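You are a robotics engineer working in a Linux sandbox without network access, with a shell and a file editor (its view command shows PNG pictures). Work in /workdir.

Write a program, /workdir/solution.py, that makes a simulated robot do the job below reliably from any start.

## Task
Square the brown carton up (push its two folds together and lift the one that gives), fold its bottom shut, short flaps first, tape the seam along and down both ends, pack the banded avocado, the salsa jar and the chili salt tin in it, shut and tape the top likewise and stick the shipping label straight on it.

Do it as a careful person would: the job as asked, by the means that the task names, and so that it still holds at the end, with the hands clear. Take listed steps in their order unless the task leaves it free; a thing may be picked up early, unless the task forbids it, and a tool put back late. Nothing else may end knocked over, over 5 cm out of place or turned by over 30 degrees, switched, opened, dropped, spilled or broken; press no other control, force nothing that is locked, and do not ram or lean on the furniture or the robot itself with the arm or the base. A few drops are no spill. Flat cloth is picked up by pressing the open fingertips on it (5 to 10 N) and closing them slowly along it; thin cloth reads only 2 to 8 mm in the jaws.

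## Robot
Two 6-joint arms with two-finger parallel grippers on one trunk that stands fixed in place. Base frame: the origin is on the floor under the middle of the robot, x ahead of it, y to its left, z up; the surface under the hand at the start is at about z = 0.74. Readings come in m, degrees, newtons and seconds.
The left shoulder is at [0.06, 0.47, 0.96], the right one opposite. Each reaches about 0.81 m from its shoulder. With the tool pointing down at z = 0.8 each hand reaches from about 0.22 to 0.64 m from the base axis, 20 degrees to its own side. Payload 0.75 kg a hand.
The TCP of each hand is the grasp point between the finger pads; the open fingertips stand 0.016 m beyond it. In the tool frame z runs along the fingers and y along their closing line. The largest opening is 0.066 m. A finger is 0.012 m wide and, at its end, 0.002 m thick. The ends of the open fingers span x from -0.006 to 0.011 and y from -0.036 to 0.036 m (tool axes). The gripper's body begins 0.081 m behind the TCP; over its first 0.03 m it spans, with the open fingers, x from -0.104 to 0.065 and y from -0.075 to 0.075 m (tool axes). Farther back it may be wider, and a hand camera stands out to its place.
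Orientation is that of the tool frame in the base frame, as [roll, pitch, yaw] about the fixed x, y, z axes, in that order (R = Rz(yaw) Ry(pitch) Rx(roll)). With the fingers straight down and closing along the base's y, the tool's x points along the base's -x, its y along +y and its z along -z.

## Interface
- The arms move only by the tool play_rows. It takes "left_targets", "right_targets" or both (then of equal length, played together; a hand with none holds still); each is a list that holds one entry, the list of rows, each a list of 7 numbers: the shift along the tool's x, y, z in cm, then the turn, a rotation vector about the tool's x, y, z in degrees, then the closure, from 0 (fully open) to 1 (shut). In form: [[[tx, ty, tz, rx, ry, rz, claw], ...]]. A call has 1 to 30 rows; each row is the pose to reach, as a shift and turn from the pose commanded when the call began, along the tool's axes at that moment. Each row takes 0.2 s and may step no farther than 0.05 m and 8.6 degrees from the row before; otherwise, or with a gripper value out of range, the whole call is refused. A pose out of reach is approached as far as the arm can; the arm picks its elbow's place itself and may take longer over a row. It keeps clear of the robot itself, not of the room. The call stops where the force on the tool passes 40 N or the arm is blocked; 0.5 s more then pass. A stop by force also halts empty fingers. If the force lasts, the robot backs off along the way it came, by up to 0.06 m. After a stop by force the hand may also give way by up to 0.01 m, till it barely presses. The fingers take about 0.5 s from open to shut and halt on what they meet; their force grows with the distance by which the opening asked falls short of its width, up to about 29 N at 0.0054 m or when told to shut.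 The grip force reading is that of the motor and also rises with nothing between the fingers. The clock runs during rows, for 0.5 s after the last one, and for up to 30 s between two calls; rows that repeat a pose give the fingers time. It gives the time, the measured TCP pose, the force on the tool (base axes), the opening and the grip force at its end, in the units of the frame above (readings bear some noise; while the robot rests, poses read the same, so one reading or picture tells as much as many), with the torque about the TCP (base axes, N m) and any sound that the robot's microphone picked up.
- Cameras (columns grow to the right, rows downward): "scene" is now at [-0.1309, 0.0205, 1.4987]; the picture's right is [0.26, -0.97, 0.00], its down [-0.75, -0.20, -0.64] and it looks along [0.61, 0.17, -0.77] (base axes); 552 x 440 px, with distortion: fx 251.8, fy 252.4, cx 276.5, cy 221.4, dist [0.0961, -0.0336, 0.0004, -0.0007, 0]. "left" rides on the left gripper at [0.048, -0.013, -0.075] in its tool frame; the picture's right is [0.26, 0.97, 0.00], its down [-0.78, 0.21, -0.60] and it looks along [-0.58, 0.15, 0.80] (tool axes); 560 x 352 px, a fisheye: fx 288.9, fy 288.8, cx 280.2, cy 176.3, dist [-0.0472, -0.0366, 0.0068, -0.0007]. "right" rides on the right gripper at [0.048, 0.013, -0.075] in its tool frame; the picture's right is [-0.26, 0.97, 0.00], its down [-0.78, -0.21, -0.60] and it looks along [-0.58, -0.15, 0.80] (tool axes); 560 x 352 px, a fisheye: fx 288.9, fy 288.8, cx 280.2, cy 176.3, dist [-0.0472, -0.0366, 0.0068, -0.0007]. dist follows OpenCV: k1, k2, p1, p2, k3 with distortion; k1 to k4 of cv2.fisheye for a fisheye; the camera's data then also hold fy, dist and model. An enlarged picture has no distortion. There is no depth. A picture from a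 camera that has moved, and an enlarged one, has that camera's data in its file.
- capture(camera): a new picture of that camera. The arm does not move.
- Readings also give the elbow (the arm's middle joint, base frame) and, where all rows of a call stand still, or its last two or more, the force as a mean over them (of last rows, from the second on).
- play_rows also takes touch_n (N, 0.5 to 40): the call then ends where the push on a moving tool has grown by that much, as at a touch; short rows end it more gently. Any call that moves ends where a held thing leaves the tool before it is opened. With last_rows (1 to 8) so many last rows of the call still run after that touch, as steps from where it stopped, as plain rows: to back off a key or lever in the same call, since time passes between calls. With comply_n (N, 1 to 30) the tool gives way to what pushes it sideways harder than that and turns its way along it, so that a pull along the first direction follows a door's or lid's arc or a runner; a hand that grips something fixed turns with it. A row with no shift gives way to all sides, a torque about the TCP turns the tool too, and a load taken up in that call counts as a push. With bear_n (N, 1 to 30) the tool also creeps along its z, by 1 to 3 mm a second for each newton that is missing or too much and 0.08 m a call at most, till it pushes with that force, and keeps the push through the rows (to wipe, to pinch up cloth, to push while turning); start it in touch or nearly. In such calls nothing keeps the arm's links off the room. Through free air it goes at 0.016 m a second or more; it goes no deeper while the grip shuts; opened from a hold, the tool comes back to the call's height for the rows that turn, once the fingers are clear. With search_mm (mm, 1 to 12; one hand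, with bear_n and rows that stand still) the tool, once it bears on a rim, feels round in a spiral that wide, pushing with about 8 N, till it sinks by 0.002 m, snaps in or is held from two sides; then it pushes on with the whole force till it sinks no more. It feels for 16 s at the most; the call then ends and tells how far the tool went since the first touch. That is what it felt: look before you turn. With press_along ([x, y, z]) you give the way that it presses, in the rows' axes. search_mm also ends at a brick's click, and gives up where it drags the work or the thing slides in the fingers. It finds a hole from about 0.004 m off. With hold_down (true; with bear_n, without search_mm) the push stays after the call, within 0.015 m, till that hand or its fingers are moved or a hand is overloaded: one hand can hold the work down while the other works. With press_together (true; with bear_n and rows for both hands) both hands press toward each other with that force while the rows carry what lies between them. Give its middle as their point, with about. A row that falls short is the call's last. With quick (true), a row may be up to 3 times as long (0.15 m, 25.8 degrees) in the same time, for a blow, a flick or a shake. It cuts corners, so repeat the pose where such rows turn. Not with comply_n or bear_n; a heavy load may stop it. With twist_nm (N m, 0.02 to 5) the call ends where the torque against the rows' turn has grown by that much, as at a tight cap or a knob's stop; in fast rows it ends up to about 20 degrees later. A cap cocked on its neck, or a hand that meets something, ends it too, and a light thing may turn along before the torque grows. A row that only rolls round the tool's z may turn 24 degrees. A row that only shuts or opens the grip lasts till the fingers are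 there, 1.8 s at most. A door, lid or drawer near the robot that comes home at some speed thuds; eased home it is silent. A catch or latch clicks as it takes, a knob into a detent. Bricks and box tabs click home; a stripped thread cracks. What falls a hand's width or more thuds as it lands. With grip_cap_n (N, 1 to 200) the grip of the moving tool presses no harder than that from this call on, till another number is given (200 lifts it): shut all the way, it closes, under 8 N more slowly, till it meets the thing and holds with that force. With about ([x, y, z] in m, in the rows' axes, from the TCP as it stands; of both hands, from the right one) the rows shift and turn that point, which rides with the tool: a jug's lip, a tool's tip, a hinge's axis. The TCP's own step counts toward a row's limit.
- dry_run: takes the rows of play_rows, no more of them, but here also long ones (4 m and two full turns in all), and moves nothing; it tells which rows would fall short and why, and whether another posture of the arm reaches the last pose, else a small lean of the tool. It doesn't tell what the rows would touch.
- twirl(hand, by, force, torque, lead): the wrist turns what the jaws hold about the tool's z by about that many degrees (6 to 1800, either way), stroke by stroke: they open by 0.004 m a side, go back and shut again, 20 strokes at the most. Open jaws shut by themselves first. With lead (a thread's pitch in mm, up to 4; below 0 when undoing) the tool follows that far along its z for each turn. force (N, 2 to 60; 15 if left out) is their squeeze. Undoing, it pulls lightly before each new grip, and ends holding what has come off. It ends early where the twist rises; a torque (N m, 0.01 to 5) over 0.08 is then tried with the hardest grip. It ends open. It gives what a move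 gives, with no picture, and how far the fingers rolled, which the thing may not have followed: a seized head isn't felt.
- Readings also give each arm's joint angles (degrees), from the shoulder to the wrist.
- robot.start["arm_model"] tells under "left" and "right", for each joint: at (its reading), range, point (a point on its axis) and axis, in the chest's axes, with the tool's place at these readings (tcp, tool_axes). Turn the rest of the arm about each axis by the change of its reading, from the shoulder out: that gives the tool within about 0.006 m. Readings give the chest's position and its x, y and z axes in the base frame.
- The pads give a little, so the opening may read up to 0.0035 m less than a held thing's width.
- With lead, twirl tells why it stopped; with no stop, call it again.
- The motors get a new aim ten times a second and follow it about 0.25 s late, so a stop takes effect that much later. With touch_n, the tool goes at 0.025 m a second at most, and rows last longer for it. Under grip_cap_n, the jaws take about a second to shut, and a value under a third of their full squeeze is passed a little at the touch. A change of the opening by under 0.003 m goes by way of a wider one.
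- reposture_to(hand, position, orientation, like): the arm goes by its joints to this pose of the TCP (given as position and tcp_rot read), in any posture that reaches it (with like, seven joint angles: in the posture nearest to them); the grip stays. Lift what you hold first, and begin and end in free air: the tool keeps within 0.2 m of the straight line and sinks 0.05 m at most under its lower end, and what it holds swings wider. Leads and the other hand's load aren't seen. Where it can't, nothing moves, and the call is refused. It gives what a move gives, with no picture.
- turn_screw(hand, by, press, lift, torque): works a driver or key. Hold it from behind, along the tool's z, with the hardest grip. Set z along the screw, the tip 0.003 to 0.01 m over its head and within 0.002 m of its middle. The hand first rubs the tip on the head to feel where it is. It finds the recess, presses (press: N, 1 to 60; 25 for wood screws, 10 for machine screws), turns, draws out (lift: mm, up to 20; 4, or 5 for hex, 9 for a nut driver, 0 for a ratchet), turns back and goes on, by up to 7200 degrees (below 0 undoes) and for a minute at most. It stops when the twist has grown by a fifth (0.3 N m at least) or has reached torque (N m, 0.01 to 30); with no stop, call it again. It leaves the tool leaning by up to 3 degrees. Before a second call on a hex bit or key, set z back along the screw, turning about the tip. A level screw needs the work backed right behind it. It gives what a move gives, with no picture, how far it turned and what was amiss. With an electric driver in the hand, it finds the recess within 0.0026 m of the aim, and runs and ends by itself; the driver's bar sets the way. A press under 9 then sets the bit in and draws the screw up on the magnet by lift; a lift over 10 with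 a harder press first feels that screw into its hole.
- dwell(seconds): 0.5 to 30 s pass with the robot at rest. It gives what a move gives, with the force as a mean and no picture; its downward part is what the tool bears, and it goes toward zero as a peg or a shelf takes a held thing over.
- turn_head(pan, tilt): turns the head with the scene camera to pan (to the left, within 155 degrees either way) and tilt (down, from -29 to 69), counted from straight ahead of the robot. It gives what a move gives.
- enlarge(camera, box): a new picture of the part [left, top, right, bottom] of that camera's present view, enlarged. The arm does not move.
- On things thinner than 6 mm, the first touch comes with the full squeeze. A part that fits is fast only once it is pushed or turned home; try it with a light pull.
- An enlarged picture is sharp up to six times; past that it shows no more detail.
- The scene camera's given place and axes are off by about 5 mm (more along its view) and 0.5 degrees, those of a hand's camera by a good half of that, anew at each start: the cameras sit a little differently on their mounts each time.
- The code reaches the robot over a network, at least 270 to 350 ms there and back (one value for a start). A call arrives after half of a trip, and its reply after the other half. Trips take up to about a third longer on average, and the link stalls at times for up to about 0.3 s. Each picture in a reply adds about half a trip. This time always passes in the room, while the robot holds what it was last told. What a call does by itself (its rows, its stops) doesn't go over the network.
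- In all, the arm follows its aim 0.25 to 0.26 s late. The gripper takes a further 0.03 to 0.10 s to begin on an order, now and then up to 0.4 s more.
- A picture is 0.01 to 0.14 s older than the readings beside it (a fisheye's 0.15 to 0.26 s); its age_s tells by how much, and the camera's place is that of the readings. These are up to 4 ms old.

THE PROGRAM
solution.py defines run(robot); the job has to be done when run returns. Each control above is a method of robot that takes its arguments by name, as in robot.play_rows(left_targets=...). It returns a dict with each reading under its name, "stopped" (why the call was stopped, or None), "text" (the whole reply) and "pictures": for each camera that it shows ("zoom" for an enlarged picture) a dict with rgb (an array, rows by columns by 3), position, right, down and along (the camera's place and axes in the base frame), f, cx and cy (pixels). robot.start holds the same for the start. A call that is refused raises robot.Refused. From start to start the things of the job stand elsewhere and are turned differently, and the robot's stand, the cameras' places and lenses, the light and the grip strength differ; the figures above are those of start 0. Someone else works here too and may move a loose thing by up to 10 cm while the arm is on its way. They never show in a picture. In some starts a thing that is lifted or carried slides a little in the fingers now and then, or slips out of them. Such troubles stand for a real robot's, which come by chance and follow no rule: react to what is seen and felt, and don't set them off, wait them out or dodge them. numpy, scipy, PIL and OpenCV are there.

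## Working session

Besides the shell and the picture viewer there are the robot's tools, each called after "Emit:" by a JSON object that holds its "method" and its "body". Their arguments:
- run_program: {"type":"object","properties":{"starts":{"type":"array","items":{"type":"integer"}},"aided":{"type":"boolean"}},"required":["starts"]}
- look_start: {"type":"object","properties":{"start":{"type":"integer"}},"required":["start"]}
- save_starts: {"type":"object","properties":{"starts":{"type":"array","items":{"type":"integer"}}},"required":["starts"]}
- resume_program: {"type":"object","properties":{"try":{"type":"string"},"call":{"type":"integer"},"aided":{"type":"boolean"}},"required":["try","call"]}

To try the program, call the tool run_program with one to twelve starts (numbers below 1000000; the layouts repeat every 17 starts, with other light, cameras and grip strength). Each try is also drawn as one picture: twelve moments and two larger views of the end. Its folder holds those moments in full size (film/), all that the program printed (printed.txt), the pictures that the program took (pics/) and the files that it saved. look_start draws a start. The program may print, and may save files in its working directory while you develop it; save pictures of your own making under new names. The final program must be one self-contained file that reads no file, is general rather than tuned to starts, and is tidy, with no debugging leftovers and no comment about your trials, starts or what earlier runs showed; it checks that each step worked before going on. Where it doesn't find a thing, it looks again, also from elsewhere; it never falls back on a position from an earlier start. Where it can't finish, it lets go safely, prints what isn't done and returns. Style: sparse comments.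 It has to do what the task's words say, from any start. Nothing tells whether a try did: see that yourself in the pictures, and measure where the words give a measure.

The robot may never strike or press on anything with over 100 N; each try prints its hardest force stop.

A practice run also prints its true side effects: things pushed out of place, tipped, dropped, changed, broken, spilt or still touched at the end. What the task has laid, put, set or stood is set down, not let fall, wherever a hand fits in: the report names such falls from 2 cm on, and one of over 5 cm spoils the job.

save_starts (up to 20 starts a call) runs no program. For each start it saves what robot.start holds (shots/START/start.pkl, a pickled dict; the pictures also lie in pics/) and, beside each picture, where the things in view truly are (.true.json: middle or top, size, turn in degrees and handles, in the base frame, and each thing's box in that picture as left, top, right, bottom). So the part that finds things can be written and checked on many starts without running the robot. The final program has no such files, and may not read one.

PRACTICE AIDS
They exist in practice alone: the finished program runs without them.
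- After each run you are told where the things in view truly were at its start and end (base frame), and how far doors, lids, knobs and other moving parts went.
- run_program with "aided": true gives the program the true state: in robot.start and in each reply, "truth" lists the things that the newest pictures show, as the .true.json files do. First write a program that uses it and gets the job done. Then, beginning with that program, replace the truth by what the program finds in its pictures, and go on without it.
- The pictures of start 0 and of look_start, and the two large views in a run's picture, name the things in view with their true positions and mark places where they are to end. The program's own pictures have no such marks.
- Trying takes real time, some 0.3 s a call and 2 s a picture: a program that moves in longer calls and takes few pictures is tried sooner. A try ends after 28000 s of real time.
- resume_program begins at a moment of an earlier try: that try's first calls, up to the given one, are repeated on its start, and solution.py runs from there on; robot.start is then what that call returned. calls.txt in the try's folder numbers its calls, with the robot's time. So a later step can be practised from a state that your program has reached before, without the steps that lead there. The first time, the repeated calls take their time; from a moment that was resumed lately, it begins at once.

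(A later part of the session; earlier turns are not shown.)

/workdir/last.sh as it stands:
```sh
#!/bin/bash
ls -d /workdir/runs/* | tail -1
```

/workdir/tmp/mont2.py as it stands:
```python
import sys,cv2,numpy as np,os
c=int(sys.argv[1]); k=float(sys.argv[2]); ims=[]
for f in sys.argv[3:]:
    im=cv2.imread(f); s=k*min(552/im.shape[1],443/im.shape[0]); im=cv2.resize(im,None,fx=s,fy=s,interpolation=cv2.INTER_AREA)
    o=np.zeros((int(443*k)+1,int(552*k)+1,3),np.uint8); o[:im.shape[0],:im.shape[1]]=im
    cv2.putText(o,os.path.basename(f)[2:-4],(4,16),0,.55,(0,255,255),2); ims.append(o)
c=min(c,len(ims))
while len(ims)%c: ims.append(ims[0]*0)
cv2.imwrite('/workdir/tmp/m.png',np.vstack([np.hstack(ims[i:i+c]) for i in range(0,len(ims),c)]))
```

```bash
cd /workdir; ls; wc -l src/* dev/*; cat mk.sh show.sh
```

```text
__pycache__
dev
dry.py
last.sh
mk.sh
pics
runs
shots
show.sh
solution.py
src
start0
tmp
  362 src/a_core.py
   59 src/b_camera.py
  101 src/c_calib.py
   60 src/dev.py
   36 dev/box0.py
   13 dev/gun0.py
  208 dev/lib0.py
   13 dev/p1.py
   23 dev/p2.py
   18 dev/p3.py
   32 dev/t.py
  925 total
#!/bin/bash
cd /workdir; cat src/[a-z]_*.py src/dev.py "$@" > solution.py; cat src/[a-z]_*.py src/dev.py > tmp/sol.py; python3 -m py_compile solution.py
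#!/bin/bash
# show.sh [cols] [scale] : log + montage of s_*.png of newest run
rm -f tmp/m.png
d=$(./last.sh); echo $d; cat $d/log.txt | cut -c1-${W:-230} | tail -${N:-60}; tail -5 $d/printed.txt | cut -c1-300
ls $d/s_*.png >/dev/null 2>&1 && python3 tmp/mont2.py ${1:-3} ${2:-0.8} $(ls -tr $d/s_*.png | sort)
```

```bash
cd /workdir; cat src/a_core.py
```

```text
import cv2
import numpy as np
from scipy.optimize import least_squares
from scipy.spatial.transform import Rotation

X, Y, Z = np.eye(3)
HANDS = ('left', 'right')
TABLE = 0.74
TIP = np.array([0.0038, 0, 0.0163])
JAWS = 0.066


class Failed(Exception):
    pass


# ---------------------------------------------------------------- geometry

def vec(*v):
    return np.array(v, float)


def norm(v):
    return float(np.linalg.norm(v))


def unit(v):
    return np.asarray(v, float) / norm(v)


def turn(rotvec):
    return Rotation.from_rotvec(rotvec, degrees=True).as_matrix()


def rotvec(R):
    return Rotation.from_matrix(R).as_rotvec(degrees=True)


def rz(angle):
    return turn(Z * angle)


def cos(angle):
    return np.cos(np.radians(angle))


def sin(angle):
    return np.sin(np.radians(angle))


def heading(v):
    return float(np.degrees(np.arctan2(v[1], v[0])))


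def wrap(angle, period=360):
    return (angle + period / 2) % period - period / 2


def soft(error, scale):
    """Residuals that count less and less beyond scale."""
    return error / (1 + (error / scale) ** 2) ** 0.25


def tool(azimuth, tilt, roll=0):
    """Fingers lean by tilt from straight down toward azimuth; at roll 0 they close level."""
    return rz(azimuth) @ turn(-Y * tilt) @ np.diag([-1., 1, -1]) @ rz(roll)


def at_tip(point, R, gap=None, push=None):
    return np.asarray(point, float) - R @ TIP, R, gap, push


# ---------------------------------------------------------------- arms

SHOULDER = {'left': vec(0.06, 0.47, 0.96), 'right': vec(0.06, -0.47, 0.96)}
SENSE = {'left': vec(-1, 1, 1, -1, 1, -1), 'right': np.ones(6)}
LOW, HIGH = vec(-175, -104, 2, -175, -105, -175), vec(175, 70, 178, 175, 126, 175)
STIFFNESS, FRICTION = vec(75, 260, 260, 55, 110, 20), vec(0.05, 0.7, 0.5, 0.2, 0.2, 0.15)
UPPER_ARM, FOREARM, HAND = vec(0.05955, 0, 0.3), 0.3, 0.1996
FLANGE = turn(Y * 90)
ASIDE = vec(0, -30, 115)


def forward(hand, q):
    """TCP, tool axes and Jacobian at the joint angles q."""
    q = q * SENSE[hand]
    waist = rz(q[0])
    fore = waist @ turn(Y * (q[1] + q[2] - 90))
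    rolled = fore @ turn(X * q[3])
    bent = rolled @ turn(Y * q[4])
    base = SHOULDER[hand]
    elbow = base + waist @ turn(Y * q[1]) @ UPPER_ARM
    wrist = elbow + fore[:, 0] * FOREARM
    p = wrist + bent[:, 0] * HAND
    axes = np.array([Z, waist[:, 1], waist[:, 1], fore[:, 0], rolled[:, 1], bent[:, 0]])
    arms = p - np.array([base, base, elbow, wrist, wrist, wrist])
    return p, bent @ turn(X * q[5]) @ FLANGE, np.c_[np.cross(axes, arms), axes].T * SENSE[hand]


def inverse(hand, p, R, near=None):
    """Joint angles for a pose (the wrist posture nearest to near), or None beyond reach."""
    d = p - R[:, 2] * HAND - SHOULDER[hand]
    upper, span = norm(UPPER_ARM), norm(d)
    if not 0.05 < span < upper + FOREARM:
        return None
    crank = np.degrees(np.arctan2(UPPER_ARM[0], UPPER_ARM[2]))
    inner = np.degrees(np.arccos((upper ** 2 + FOREARM ** 2 - span ** 2) / (2 * upper * FOREARM)))
    lift = np.degrees(np.arctan2(np.hypot(d[0], d[1]), d[2])
                      - np.arccos((upper ** 2 + span ** 2 - FOREARM ** 2) / (2 * upper * span)))
    arm = [heading(d), lift - crank, 180 - inner + crank]
    M = (rz(arm[0]) @ turn(Y * (arm[1] + arm[2] - 90))).T @ R @ FLANGE.T
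    a, b, c = np.degrees([np.arctan2(M[1, 0], -M[2, 0]), np.arccos(np.clip(M[0, 0], -1, 1)),
                          np.arctan2(M[0, 1], M[0, 2])])
    q = vec(*arm, a, b, c) * SENSE[hand]
    return q if near is None else min(q, flipped(q), key=lambda q: np.abs(q - near).sum())


def flipped(q):
    return vec(*q[:3], wrap(q[3] + 180), -q[4], wrap(q[5] + 180))


def in_range(q, margin=0):
    return q is not None and (q > LOW + margin).all() and (q < HIGH - margin).all()


def between(a, b, t):
    return a[0] + t * (b[0] - a[0]), a[1] @ turn(t * rotvec(a[1].T @ b[1]))


def posture(hand, way):
    """The first joint angles with which the arm follows way best, and its least margin (degrees) on it."""
    poses = way[:1]
    for a, b in zip(way, way[1:]):
        n = int(max(norm(b[0] - a[0]) / 0.04, norm(rotvec(a[1].T @ b[1])) / 10)) + 1
        poses += [between(a, b, k / n) for k in range(1, n + 1)]
    plain = [inverse(hand, *pose[:2]) for pose in poses]
    if any(q is None for q in plain):
        return None, -180
    options = []
    for first in (plain[0], flipped(plain[0])):
        qs = [first]
        for q in plain[1:]:
            qs.append(min(q, flipped(q), key=lambda q: np.abs(q - qs[-1]).sum()))
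        qs = np.array(qs)
        jump = np.abs(np.diff(qs, axis=0)).max(initial=0)
        options.append((first, min((qs - LOW).min(), (HIGH - qs).min(), qs[:, 2].min() - 12, 60 - jump)))
    return max(options, key=lambda option: option[1])


def block(xs, ys, zs):
    return np.stack(np.meshgrid(xs, ys, zs), -1).reshape(-1, 3) / 1000


HAND_BODY = np.vstack([block((-18, 18), np.linspace(-76, 76, 7), (-70, -100)), block((45, 65), (-23, 23), (-65, -85)),
                       block((-55,), (-21, 21), (-81,)), block((-80, -110), (-21, 21), (-92, -138)),
                       block((-35, 35), (-35, 35), (-150, -200))])
FINGER = np.vstack([block((-1.5, 9.1), (0.7,), (16.3,)), block((-11.6, 13.6), (3, 14), (-12,)),
                    block((-26, 26), (5, 22), (-48,))])


def hand_points(p, R, gap=None):
    finger = FINGER + Y * (JAWS if gap is None else gap) / 2
    return p + np.vstack([HAND_BODY, finger, finger * vec(1, -1, 1)]) @ R.T


def sag_torque(hand, q):
    """Joint torques of that part of the arm's weight which its motors leave uncompensated."""
    p, R, J = forward(hand, q)
    waist, wrist = rz(q[0] * SENSE[hand][0]), p - R[:, 2] * HAND
    elbow = SHOULDER[hand] + waist @ turn(Y * q[1]) @ UPPER_ARM
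    pivots = np.array([SHOULDER[hand]] * 2 + [elbow] + [wrist] * 3)
    masses = ((0.46, 0.6 * elbow + 0.4 * SHOULDER[hand], 2), (0.42, 0.62 * wrist + 0.38 * elbow, 3),
              (0.48, wrist + R[:, 2] * 0.11, 6))
    return sum(9.81 * m * (np.cross(c - pivots, Z) * J[3:].T).sum(1) * (np.arange(6) < n) for m, c, n in masses)


class Arm:
    """Where an arm is wanted (goal, jaws, push) and what its soft joints have to be told for that."""

    def __init__(self, hand):
        self.hand, self.offset, self.drag, self.trim = hand, np.zeros(6), np.zeros(6), np.zeros(6)
        self.push, self.load, self.lever = np.zeros(3), (0, np.zeros(3)), TIP
        self.goal = self.command = self.jaws = self.q = self.aim = None

    def told(self, q, push):
        p, R, J = forward(self.hand, q)
        weight = Z * 9.81 * self.load[0]
        wrench = np.r_[push + weight, np.cross(R @ self.lever, push) + np.cross(R @ self.load[1], weight)]
        aim = q + np.degrees((J.T @ wrench + sag_torque(self.hand, q)) / STIFFNESS) + self.trim
        if self.aim is not None:
            self.drag = np.clip(self.drag + 12 * (aim - self.aim), -FRICTION, FRICTION)
        self.q, self.aim = q, aim
        return aim + self.drag - self.offset


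class Rig:
    """The two arms in true coordinates."""

    def __init__(self, robot):
        self.robot, self.reply, self.ceiling = robot, robot.start, 0.84
        self.arms = {h: Arm(h) for h in HANDS}
        for h, arm in self.arms.items():
            self.adopt(h)
            arm.jaws = self.gap(h)

    def call(self, name, **args):
        reply = getattr(self.robot, name)(**args)
        if 'left_position' in reply:
            self.reply = reply
        return reply

    def reading(self, hand):
        R = Rotation.from_euler('xyz', self.reply[hand + '_tcp_rot'], degrees=True).as_matrix()
        return np.array(self.reply[hand + '_position']), R

    def joints(self, hand):
        coarse = np.delete(np.array(self.reply[hand + '_joint angles'], float), 2)
        p, R, J = forward(hand, coarse)
        seen_p, seen_R = self.reading(hand)
        error = np.r_[seen_p - p, np.radians(rotvec(seen_R @ R.T)) * 0.05]
        J = J * vec(1, 1, 1, 0.05, 0.05, 0.05)[:, None]
        return coarse + np.degrees(np.linalg.solve(J.T @ J + 1e-2 * np.eye(6), J.T @ error))

    def pose(self, hand):
        return forward(hand, self.joints(hand) + self.arms[hand].offset)[:2]

    def tip(self, hand):
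        p, R = self.pose(hand)
        return p + R @ TIP

    def goal(self, hand):
        return self.arms[hand].goal

    def force(self, hand):
        return np.array(self.reply[hand + '_contact_force'])

    def gap(self, hand):
        return self.reply[hand + '_finger_gap']

    def adopt(self, hand):
        """After a stop the robot holds the measured pose as its command."""
        arm = self.arms[hand]
        arm.command, arm.goal, arm.push = self.reading(hand), self.pose(hand), np.zeros(3)
        arm.q, arm.aim, arm.drag = self.joints(hand) + arm.offset, None, np.zeros(6)

    def reposture(self, hand, p, R, like=None):
        arm, q = self.arms[hand], inverse(hand, p, R, like)
        if not in_range(q):
            raise Failed(f'the {hand} hand cannot reach {np.round(p, 2)}')
        arm.trim, arm.push = np.zeros(6), np.zeros(3)
        q = arm.told(q, arm.push)
        arm.command, arm.goal = forward(hand, q)[:2], (np.array(p, float), R)
        angles = Rotation.from_matrix(arm.command[1]).as_euler('xyz', degrees=True)
        if self.call('reposture_to', hand=hand, position=arm.command[0].tolist(), orientation=angles.tolist(),
                     like=np.insert(q, 2, 0).tolist())['stopped']:
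            self.adopt(hand)
            raise Failed(f'the {hand} arm was stopped on its way')

    def raised(self, hand, p, R):
        """The pose lifted until the hand is over everything on the table, and drawn in where that is out of reach."""
        p = p + Z * max(0, self.ceiling + 0.015 - hand_points(p, R)[:, 2].min())
        while norm(p - R[:, 2] * HAND - SHOULDER[hand]) > 0.598:
            p = p + unit((SHOULDER[hand] - p + R[:, 2] * HAND) * vec(1, 1, 0)) * 0.005
        return p, R

    def swing(self, hand, q):
        """Goes to the joint angles q, by way of the arm's own side if the hand would dip on the direct way."""
        now = self.arms[hand].q
        if min(hand_points(*forward(hand, now + t * (q - now))[:2])[:, 2].min()
               for t in np.linspace(0, 1, 13)) < self.ceiling:
            for wrist in (now[3:], q[3:]):
                via = np.r_[ASIDE, wrist]
                self.reposture(hand, *forward(hand, via)[:2], via)
        self.reposture(hand, *forward(hand, q)[:2], q)

    def rise(self, hand):
        self.move(**{hand: self.raised(hand, *self.goal(hand))})

    def enter(self, hand, way):
        """Goes over everything to the first pose of way, in the posture that suits the rest of it."""
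        q, margin = posture(hand, [self.raised(hand, *way[0][:2])] + way)
        if margin < 0:
            raise Failed(f'the {hand} hand cannot work at {np.round(way[0][0], 2)}')
        self.rise(hand)
        self.swing(hand, q)
        self.move(**{hand: way[0]})

    def park(self, *hands):
        for hand in hands:
            self.rise(hand)
            self.swing(hand, np.r_[ASIDE, 0, 85, 0])

    def play(self, rows, **options):
        """Plays rows of (TCP, axes, jaw gap, push) per hand; tells whether all of them ran."""
        for h in rows:
            for p, R, *_ in rows[h]:
                if inverse(h, p, R) is None:
                    raise Failed(f'the {h} hand cannot reach {np.round(p, 2)}')
        for first in range(0, len(next(iter(rows.values()))), 30):
            args = {}
            for h in rows:
                arm, targets = self.arms[h], []
                p0, R0 = arm.command
                for p, R, arm.jaws, arm.push in rows[h][first:first + 30]:
                    arm.goal = p, R
                    arm.command = p, R = forward(h, arm.told(inverse(h, p, R, arm.q), arm.push))[:2]
                    targets.append([*(R0.T @ (p - p0) * 100).tolist(), *rotvec(R0.T @ R).tolist(),
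                                    float(np.clip(1 - arm.jaws / JAWS, 0, 1))])
                args[h + '_targets'] = [targets]
            reply = self.call('play_rows', **args, **options)
            if reply['stopped'] or 'out of reach' in reply['text'] or 'now the measured' in reply['text']:
                for h in rows:
                    self.adopt(h)
                return False
        return True

    def move(self, step=0.025, swing=6, rows=1, **args):
        """Straight moves through waypoints (TCP, axes, gap, push) per hand; None keeps the first three."""
        ways = {h: args.pop(h) for h in HANDS if h in args}
        ways = {h: w if isinstance(w, list) else [w] for h, w in ways.items()}
        now = {h: (*self.goal(h), self.arms[h].jaws, self.arms[h].push) for h in ways}
        path = {h: [] for h in ways}
        for k in range(max(map(len, ways.values()))):
            then, n = {}, rows
            for h, way in ways.items():
                given = (*(way[k] if k < len(way) else ()), None, None, None, None)
                then[h] = [old if new is None else new for old, new in zip((*now[h][:3], np.zeros(3)), given)]
                n = max(n, np.ceil(norm(then[h][0] - now[h][0]) / step), np.ceil(norm(then[h][3] - now[h][3]) / 5),
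                        np.ceil(norm(rotvec(now[h][1].T @ then[h][1])) / swing))
            for h in ways:
                (p0, R0, g0, f0), (p1, R1, g1, f1) = now[h], then[h]
                for t in np.arange(1, n + 1) / n:
                    path[h].append((p0 + t * (p1 - p0), R0 @ turn(t * rotvec(R0.T @ R1)),
                                    g0 + t * (g1 - g0), f0 + t * (f1 - f0)))
            now = then
        return self.play(path, **args)

    def shift(self, hand, by, push=None, **options):
        return self.move(**{hand: (self.goal(hand)[0] + by, None, None, push)}, **options)

    def settle(self, *hands, tolerance=0.0015):
        """Trims the commands until hands that are in free air stand at their goals."""
        for _ in range(3):
            off = [h for h in hands if norm(self.goal(h)[0] - self.pose(h)[0]) > tolerance]
            for h in off:
                arm = self.arms[h]
                arm.trim += 0.8 * (arm.q - self.joints(h) - arm.offset)
            if not off or not self.move(**{h: () for h in off}):
                break

    def lag(self, hand):
        return self.goal(hand)[0] - self.pose(hand)[0]

    def feel(self, hand, way, force, most, step=0.005, lag=0.003):
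        """Steps along way until the hand lags behind, then rests there with that force."""
        free = self.lag(hand) @ way
        for _ in range(int(most / step)):
            if not self.shift(hand, way * step, step=0.003) or self.lag(hand) @ way > free + lag:
                p = self.goal(hand)[0] - way * (self.lag(hand) @ way)
                self.move(**{hand: (p, None, None, way * force)})
                return True
        return False
```

```bash
cd /workdir; cat src/b_camera.py src/c_calib.py src/dev.py; cat dev/gun0.py dev/box0.py; cat dry.py
```

```text
# ---------------------------------------------------------------- pictures

class View:
    def __init__(self, picture, correction=np.zeros(6)):
        self.data, self.rgb = picture, picture['rgb'].astype(np.float32)
        self.f, self.centre = picture['f'], vec(picture['cx'], picture['cy'])
        self.size = vec(*picture['rgb'].shape[1::-1])
        self.correct(correction)

    def correct(self, correction):
        d = self.data
        self.axes = turn(correction[:3]) @ np.c_[d['right'], d['down'], d['along']]
        self.origin = np.array(d['position']) + correction[3:]

    def project(self, points):
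        """Pixels of points; lens distortion is left out, since only enlarged pictures are measured."""
        v = (np.asarray(points) - self.origin) @ self.axes
        return self.centre + self.f * v[..., :2] / v[..., 2:]

    def ray(self, pixels):
        xy = (np.asarray(pixels, float) - self.centre) / self.f
        return np.concatenate([xy, np.ones_like(xy[..., :1])], -1) @ self.axes.T

    def lift(self, pixels, height):
        d = self.ray(pixels)
        return self.origin + d * (height - self.origin[2]) / d[..., 2:]

    def metres_per_pixel(self, point):
        return (point - self.origin) @ self.axes[:, 2] / self.f


def sample(image, pixels):
    flat = np.asarray(pixels, np.float32).reshape(1, -1, 2)
    parts = [cv2.remap(image, flat[:, i:i + 30000], None, cv2.INTER_LINEAR, borderMode=cv2.BORDER_REPLICATE)[0]
             for i in range(0, flat.shape[1], 30000)]
    return np.concatenate(parts).reshape(*np.shape(pixels)[:-1], *image.shape[2:])


class Eye:
    """The head camera, with the error of its mount taken out."""

    def __init__(self, rig):
        self.rig, self.correction = rig, np.zeros(6)
        rig.call('turn_head', pan=-10, tilt=48)
        self.whole = rig.call('capture', camera='scene')['pictures']['scene']

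    def look(self, point, radius):
        w = self.whole
        v = (point - w['position']) @ np.c_[w['right'], w['down'], w['along']]
        xy = v[:2] / v[2]
        r2 = xy @ xy
        middle = vec(w['cx'], w['cy']) + w['f'] * xy * (1 + w['dist'][0] * r2 + w['dist'][1] * r2 ** 2)
        size = vec(*w['rgb'].shape[1::-1])
        half = np.minimum(size / size[1] * radius * w['f'] / v[2], size / 2)
        middle = np.clip(middle, half, size - half)
        box = [int(round(c)) for c in (*(middle - half), *(middle + half))]
        return View(self.rig.call('enlarge', camera='scene', box=box)['pictures']['zoom'], self.correction)


# ---------------------------------------------------------------- calibration

PARK = {'left': (vec(0.25, 0.45, 1.04), tool(0, 0)), 'right': (vec(0.25, -0.48, 1.04), tool(0, 0))}
SHOW_POSES = {
    'left': [(0.26, 0.14, 0.92, 160, 45, -160), (0.38, -0.08, 0.90, -110, 50, 0), (0.23, -0.12, 1.05, -110, 60, 0),
             (0.25, -0.21, 0.98, -110, 70, -90), (0.23, -0.17, 1.07, -110, 100, -160),
             (0.39, -0.15, 0.92, -90, 85, -130), (0.29, 0.14, 0.89, -90, 50, -110), (0.24, 0.14, 0.96, -130, 80, -120)],
    'right': [(0.29, -0.28, 0.87, 160, 35, 30), (0.39, -0.29, 0.88, 140, 35, 10), (0.22, -0.20, 1.03, 80, 55, -40),
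              (0.22, 0.04, 1.01, 160, 80, 10), (0.26, 0.14, 0.95, 130, 55, 100), (0.31, 0.14, 0.90, 120, 60, 120),
              (0.32, -0.25, 0.94, 140, 75, 130), (0.39, -0.26, 0.93, 70, 75, 120)]}
FINGER_END = np.array([(x, y, 16.3) for x in (-1.5, 9.1) for y in (0.3, 1.1)]
                      + [(x, y, -12) for x in (-11.6, 13.6) for y in (2.7, 14.4)]) / 1000


def finger_ends(gap):
    """Corners of the ends of both fingers in tool axes, the four at the tip first."""
    return (FINGER_END + Y * gap / 2) * vec([1, 1, 1], [1, -1, 1])[:, None]


def finger_outline(view, p, R, gap):
    """Points of the fingers' outline in tool axes, with their outward normals in the picture."""
    points, normals = [], []
    for corners in finger_ends(gap):
        uv = view.project(p + corners @ R.T)
        hull = cv2.convexHull(uv.astype(np.float32), returnPoints=False)[:, 0]
        for a, b in zip(hull, np.roll(hull, -1)):
            length = norm(uv[b] - uv[a])
            if min(a, b) < 4 and length > 4:
                n = vec(uv[b, 1] - uv[a, 1], uv[a, 0] - uv[b, 0]) / length
                for t in np.linspace(0.15, 0.85, 5 if length > 15 else 2):
                    points.append(corners[a] + t * (corners[b] - corners[a]))
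                    normals.append(n * np.sign(n @ (uv[a] - uv.mean(0))))
    return np.array(points), np.array(normals)


class Sighting:
    """One picture of a hand's open fingers."""

    def __init__(self, hand, q, gap, view):
        self.hand, self.q, self.gap, self.view = hand, q, gap, view
        warm = np.log(view.rgb[..., 0] - 0.5 * view.rgb[..., 2] + 30)
        self.image = cv2.GaussianBlur(warm, (0, 0), 1.2)
        self.points = self.normals = self.found = None

    def pixels(self, x):
        self.view.correct(x[12:])
        p, R, _ = forward(self.hand, self.q + (x[:6] if self.hand == 'left' else x[6:12]))
        return self.view.project(p + self.points @ R.T)

    def search(self, x, reach, each):
        """Finds the outline within reach (m) of where x puts it, as a whole or point by point."""
        self.view.correct(x[12:])
        p, R, _ = forward(self.hand, self.q + (x[:6] if self.hand == 'left' else x[6:12]))
        self.points, self.normals = finger_outline(self.view, p, R, self.gap)
        self.scale = self.view.metres_per_pixel(p)
        uv, n, span = self.pixels(x), self.normals, reach / self.scale
        if each:
            tried = uv + np.arange(-span, span, 0.25)[:, None, None] * n
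            rise = sample(self.image, tried + 1.5 * n) - sample(self.image, tried - 1.5 * n)
            self.found, self.weight = tried[rise.argmax(0), np.arange(len(uv))], rise.max(0) > 0.2
        else:
            grid = np.arange(-span, span, 2)
            tried = uv + np.stack(np.meshgrid(grid, grid), -1).reshape(-1, 1, 2)
            rise = np.clip(sample(self.image, tried + 5 * n) - sample(self.image, tried - 5 * n), -0.6, 0.6)
            self.found, self.weight = tried[rise.mean(1).argmax()], np.full(len(uv), 1.0)

    def errors(self, x):
        return ((self.pixels(x) - self.found) * self.normals).sum(1) * self.scale * 1000 * self.weight


def fit_offsets(sightings):
    """Joint offsets of both arms and the camera's correction that explain the sightings."""
    spread = np.r_[[1, 1, 1, 2.5, 2.5, 2.5] * 2, [0.4] * 3, [0.004] * 3]
    x = np.zeros(18)
    for reach, each in ((0.04, False), (0.012, False), (0.004, True), (0.003, True)):
        for s in sightings:
            s.search(x, reach, each)
        x = least_squares(lambda x: np.concatenate([0.2 * soft(s.errors(x), 1.5) for s in sightings] + [x / spread]),
                          x, x_scale=spread, ftol=1e-4).x
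    agree = np.concatenate([(np.abs(s.errors(x)) < 1.5) & s.weight for s in sightings])
    return x, agree.mean()


def calibrate(rig, eye):
    sightings = []
    for hand in HANDS:
        for *p, azimuth, tilt, roll in SHOW_POSES[hand]:
            try:
                rig.reposture(hand, vec(*p), tool(azimuth, tilt, roll))
            except rig.robot.Refused:
                continue
            sightings.append(Sighting(hand, rig.joints(hand), rig.gap(hand), eye.look(rig.tip(hand), 0.075)))
        rig.reposture(hand, *PARK[hand])
    x, agreement = fit_offsets(sightings)
    if agreement < 0.5:
        raise Failed('the fingers were not seen well enough to guide the arms')
    rig.arms['left'].offset, rig.arms['right'].offset, eye.correction = np.split(x, 3)
    for hand in HANDS:
        rig.move(**{hand: PARK[hand]})


# ================= development only
import pickle, os, copy
np.set_printoptions(precision=4,suppress=True,linewidth=170)
LOG=open('log.txt','w') if os.environ.get('OFFLINE') is None else None
def fm(v,n=0,k=1): return '('+','.join('%.*f'%(n,x*k) for x in v)+')'
def mm(v): return fm(v,0,1000)
def log(*a): print(*a,file=LOG,flush=True)
TRUTH={}; SNAP=[]; MEM={}; NCALL=[0]
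_call=Rig.call
def call(self,name,**args):
    r=_call(self,name,**args); NCALL[0]+=1
    if 'truth' in r:
        [TRUTH.pop(k) for k in list(TRUTH) if 'carton' in k]; TRUTH.update({t['name']:t for t in r['truth']})
    t=[l[:220] for l in r['text'].split('\n') if l.strip() and not l.startswith(('left_','right_','time','chest','head','right joints','left joints')) and 'truth' not in l and not l.startswith('stops so far')]
    if t and name not in('enlarge','capture'): log('   #%d'%NCALL[0],*t[:3])
    if 'left_position' in r: pickle.dump((name,args,{k:v for k,v in r.items() if k not in('pictures',)},{h:(a.q,a.aim,a.drag,a.trim,a.push,a.offset) for h,a in self.arms.items()}),open('hist.pkl','ab'))
    return r
Rig.call=call
def mark(name,rig,eye,*more):
    "state for resuming after the call just made"
    st={k:v for k,v in rig.__dict__.items() if k!='robot'}; st['reply']={k:v for k,v in rig.reply.items() if k!='pictures'}; st['arms']={h:dict(a.__dict__) for h,a in rig.arms.items()}
    pickle.dump((st,eye.correction,eye.whole,[{k:v for k,v in m.__dict__.items() if k not in('rig','eye')} for m in more],NCALL[0],dict(TRUTH)),open('mark_%s.pkl'%name,'wb'))
    log('MARK',name,'call',NCALL[0],'t',rig.reply['time_s'])
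def resume(robot,run,name):
    st,corr,whole,more,n,T=pickle.load(open('/workdir/runs/%s/mark_%s.pkl'%(run,name),'rb'))
    rig=Rig.__new__(Rig); A={h:Arm(h) for h in HANDS}
    for h in HANDS: A[h].__dict__.update(st['arms'][h])
    rig.robot=robot; rig.ceiling=.84; rig.__dict__.update(st); rig.arms=A; eye=Eye.__new__(Eye); eye.rig=rig; eye.correction=corr; eye.whole=whole; NCALL[0]=n
    f='/workdir/runs/030_%s/D.pkl'%run.split('_')[1]
    if os.path.exists(f): TRUTH.update({k:v for k,v in pickle.load(open(f,'rb'))[1].items() if 'carton' not in k})
    TRUTH.update(T)
    return rig,eye,more
def tr(n): return TRUTH.get(n)
def angles():
    s=''
    for n,t in TRUTH.items():
        if n=='brown carton': s='C%s y%.0f t%.0f'%(mm(t['centre']),t['yaw'],t['tilt'])+s
        elif n.endswith('wall'):
            if 'w=' not in s: s+=' w=%.0f'%(180-t['now'] if 'back' in n else t['now'])
        elif n.endswith('flap') and abs(t['now'])>1.5: s+=' %s%s=%.0f'%(n.split()[2][0].replace('b','k'),n.split()[3][0],t['now'])
    return s
def brief(rig,tag='',hands=HANDS):
    log(tag,*[h[0]+mm(rig.tip(h))+'e'+mm(rig.pose(h)[0]-rig.goal(h)[0])+'F'+fm(rig.force(h)) for h in hands],angles())
def away(rig):
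    rig.call('turn_head',pan=-100,tilt=-25); rig.call('capture',camera='scene')
def shot(eye,name,p,r=0.15):
    v=eye.look(np.array(p,float),r); cv2.imwrite('s_%s.png'%name,(255*(v.rgb[...,::-1]/255)**.75).astype(np.uint8)); return v
def handshot(rig,h,name):
    p=rig.call('capture',camera=h)['pictures'][h]; cv2.imwrite('s_%s.png'%name,p['rgb'][...,::-1]); return p
def begin(robot):
    rig=Rig(robot)
    for h in HANDS: rig.reposture(h,*PARK[h])
    eye=Eye(rig); calibrate(rig,eye); log([a.offset.round(1) for a in rig.arms.values()],eye.correction); eye.look(vec(.42,-.12,.76),.5); mark('cal',rig,eye); return rig,eye
def guntrue(R0):
    t=tr('red tape gun'); c=vec(*t['centre']); h=vec(*t['handles'][0])-c
    def f(v):
        R=turn(v)@R0
        return np.r_[(R@vec(-0.093,-0.0175,0)-h)*1000,np.degrees(np.arccos(min(1,R[2,2])))-t['tilt'],v*.05]
    return c,turn(least_squares(f,np.zeros(3)).x)@R0
GRIP=vec(-0.052,-0.0175,-0.001); ROLLER=vec(0.1415,-0.0505,0); HOLD=[tool(0,40)]
def gunR(az,phi):
    m=rz(az)[:,0]; return np.c_[-Z,-m,np.cross(Z,m)]@rz(-phi)
def gunP(P,RG): return (np.array(P)+RG@(GRIP-ROLLER),RG@HOLD[0])
def gunlog(rig,tag):
    p,R=rig.pose('right'); RG=R@HOLD[0].T; x=()
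    if tr('red tape gun'):
        c,Rt=guntrue(RG); x=('true',mm(c+Rt@ROLLER),'dR',fm(rotvec(RG.T@Rt)),'grip',mm(Rt.T@(p-c)))
    log(tag,'roller',mm(p+RG@(ROLLER-GRIP)),'F',fm(rig.force('right')),'gap %.1f'%(rig.gap('right')*1000),*x,angles())
def roller(rig): p,R=rig.goal['right']; return p+R@HOLD[0].T@(ROLLER-GRIP)
def extra(rig):
    t=[l[:200] for l in rig.reply['text'].split('\n') if not l.startswith(('left_','right_','time','chest','head','right joints','left joints')) and 'truth' not in l]
    if t: log('    ',t[:4])
def boxtrue(rig,eye,p):
    eye.look(vec(*p),.3)
    W=[tr('brown carton %s wall'%n) for n in('left','right','back')]
    log('  truth',*[(n[13:],t['centre'],t.get('pivot'),t.get('axis'),t.get('now')) for n,t in TRUTH.items() if n.startswith('brown carton') and 'pivot' in t and ('bottom' in n)])
def carry(rig,frames,B0,squeeze=6,**kw):
    c0,R0=B0; way={}
    for h,s in zip(HANDS,(1,-1)):
        p,R=rig.goal(h); way[h]=[(c+Rb@R0.T@(p-c0),Rb@R0.T@R,None,Rb[:,0]*s*squeeze) for c,Rb in frames]
    return rig.move(**way,**kw)
def clampway(h,frames,point,floor=.82,angles=(0,15,30,45,60,75,90),verbose=0):
    s=1 if h=='left' else -1; c0,R0=frames[0]; u=R0[:,0]; out=[]
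    for a in angles:
      for tilt in (50,60,70,80):
        for roll in (0,180):
            R=turn(u*a)@tool(heading(u*s),tilt,roll); g=at_tip(point,R)
            way=[(g[0]-s*u*.03+Z*.05,R)]+[(c+M@R0.T@(g[0]-c0),M@R0.T@R) for c,M in frames]
            low=min(hand_points(*w)[:len(HAND_BODY),2].min() for w in way)-floor
            q,m=posture(h,way); out.append((min(m,low*1000+5),m,low,a,tilt,roll,way))
    out.sort(key=lambda o:-o[0])
    if verbose: [print(h,fm(o[:2]),'%.3f'%o[2],o[3:6]) for o in out[:6]]
    return out[0][-1]
def truebox():
    "centre, axes (u,v,n) from the truth"
    g=lambda n:vec(*tr('brown carton '+n)['centre'])
    l,r=g('left wall'),g('right wall'); c=(l+r)/2; u=unit(r-l)
    v=unit(g('left wall')-vec(*tr('brown carton left bottom flap')['pivot'])) if tr('brown carton left bottom flap') else None
    return c,u,v
def tb(tag):
    try: c,u,v=truebox(); log('   ',tag,'c',mm(c),'u',fm(u,2),'v',fm(v,2),angles())
    except Exception as e: log('   ',tag,'no truth',e,angles())
def grabgun(rig,eye):
    eye.look(vec(.45,-.48,.77),.2); t=tr('red tape gun'); RG=rz(t['yaw']); p=vec(*t['centre'])+RG@GRIP; R=RG@tool(0,36)
    rig.enter('right',[(p-R[:,2]*.08,R,JAWS),(p,R)]); rig.move(right=(p,R),step=.01); rig.settle('right')
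    rig.move(right=(None,None,0),rows=5); rig.move(right=(),rows=2); log('gap',rig.gap('right'))
    rig.arms['right'].load=(.3,HOLD[0].T@(vec(.02,0,0)-GRIP)); rig.move(right=(p+Z*.06,RG@HOLD[0]),step=.01); brief(rig,'gun up',['right']); gunlog(rig,'held')
    return p,R
"kinematic dry run of solution.py: ideal arms, truth frozen"
import os,sys,shutil; shutil.rmtree('/tmp/dry',ignore_errors=True); os.makedirs('/tmp/dry'); src=open('/workdir/solution.py').read(); os.chdir('/tmp/dry')
exec(compile(src,'/workdir/solution.py','exec'))
class Robot:
    class Refused(Exception): pass
def fake(self,name,**a):
    r=dict(self.reply); r.update(stopped=None,text=''); r.pop('truth',None); NCALL[0]+=1
    for h in HANDS:
        arm=self.arms[h]; T=a.get(h+'_targets')
        if T:
            last=np.zeros(7)
            for t in np.array(T[0]):
                if norm(t[:3]-last[:3])>5 or norm(rotvec(turn(last[3:6]).T@turn(t[3:6])))>8.6: log('!! STEP',h,NCALL[0],t-last)
                last=t
            if not in_range(arm.q): log('!! RANGE',h,NCALL[0],arm.q)
        if T or a.get('hand')==h:
            q=arm.q-arm.offset; p,R,_=forward(h,q)
            r[h+'_position']=p; r[h+'_tcp_rot']=Rotation.from_matrix(R).as_euler('xyz',degrees=True); r[h+'_joint angles']=np.insert(q,2,0); r[h+'_finger_gap']=arm.jaws
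    self.reply=r
    if name in('enlarge','capture'):
        d=dict(rgb=np.zeros((20,20,3),np.uint8),f=1,cx=0,cy=0,right=X,down=Y,along=Z,position=Z*2); return dict(r,pictures={k:d for k in('zoom','scene','left','right')})
    return r
Rig.call=fake; Rig.feel=lambda *a,**k:True
try: run(Robot())
finally: print(*[l for l in open('log.txt') if '!!' in l or len(sys.argv)>1][:40],'calls',NCALL[0])
```

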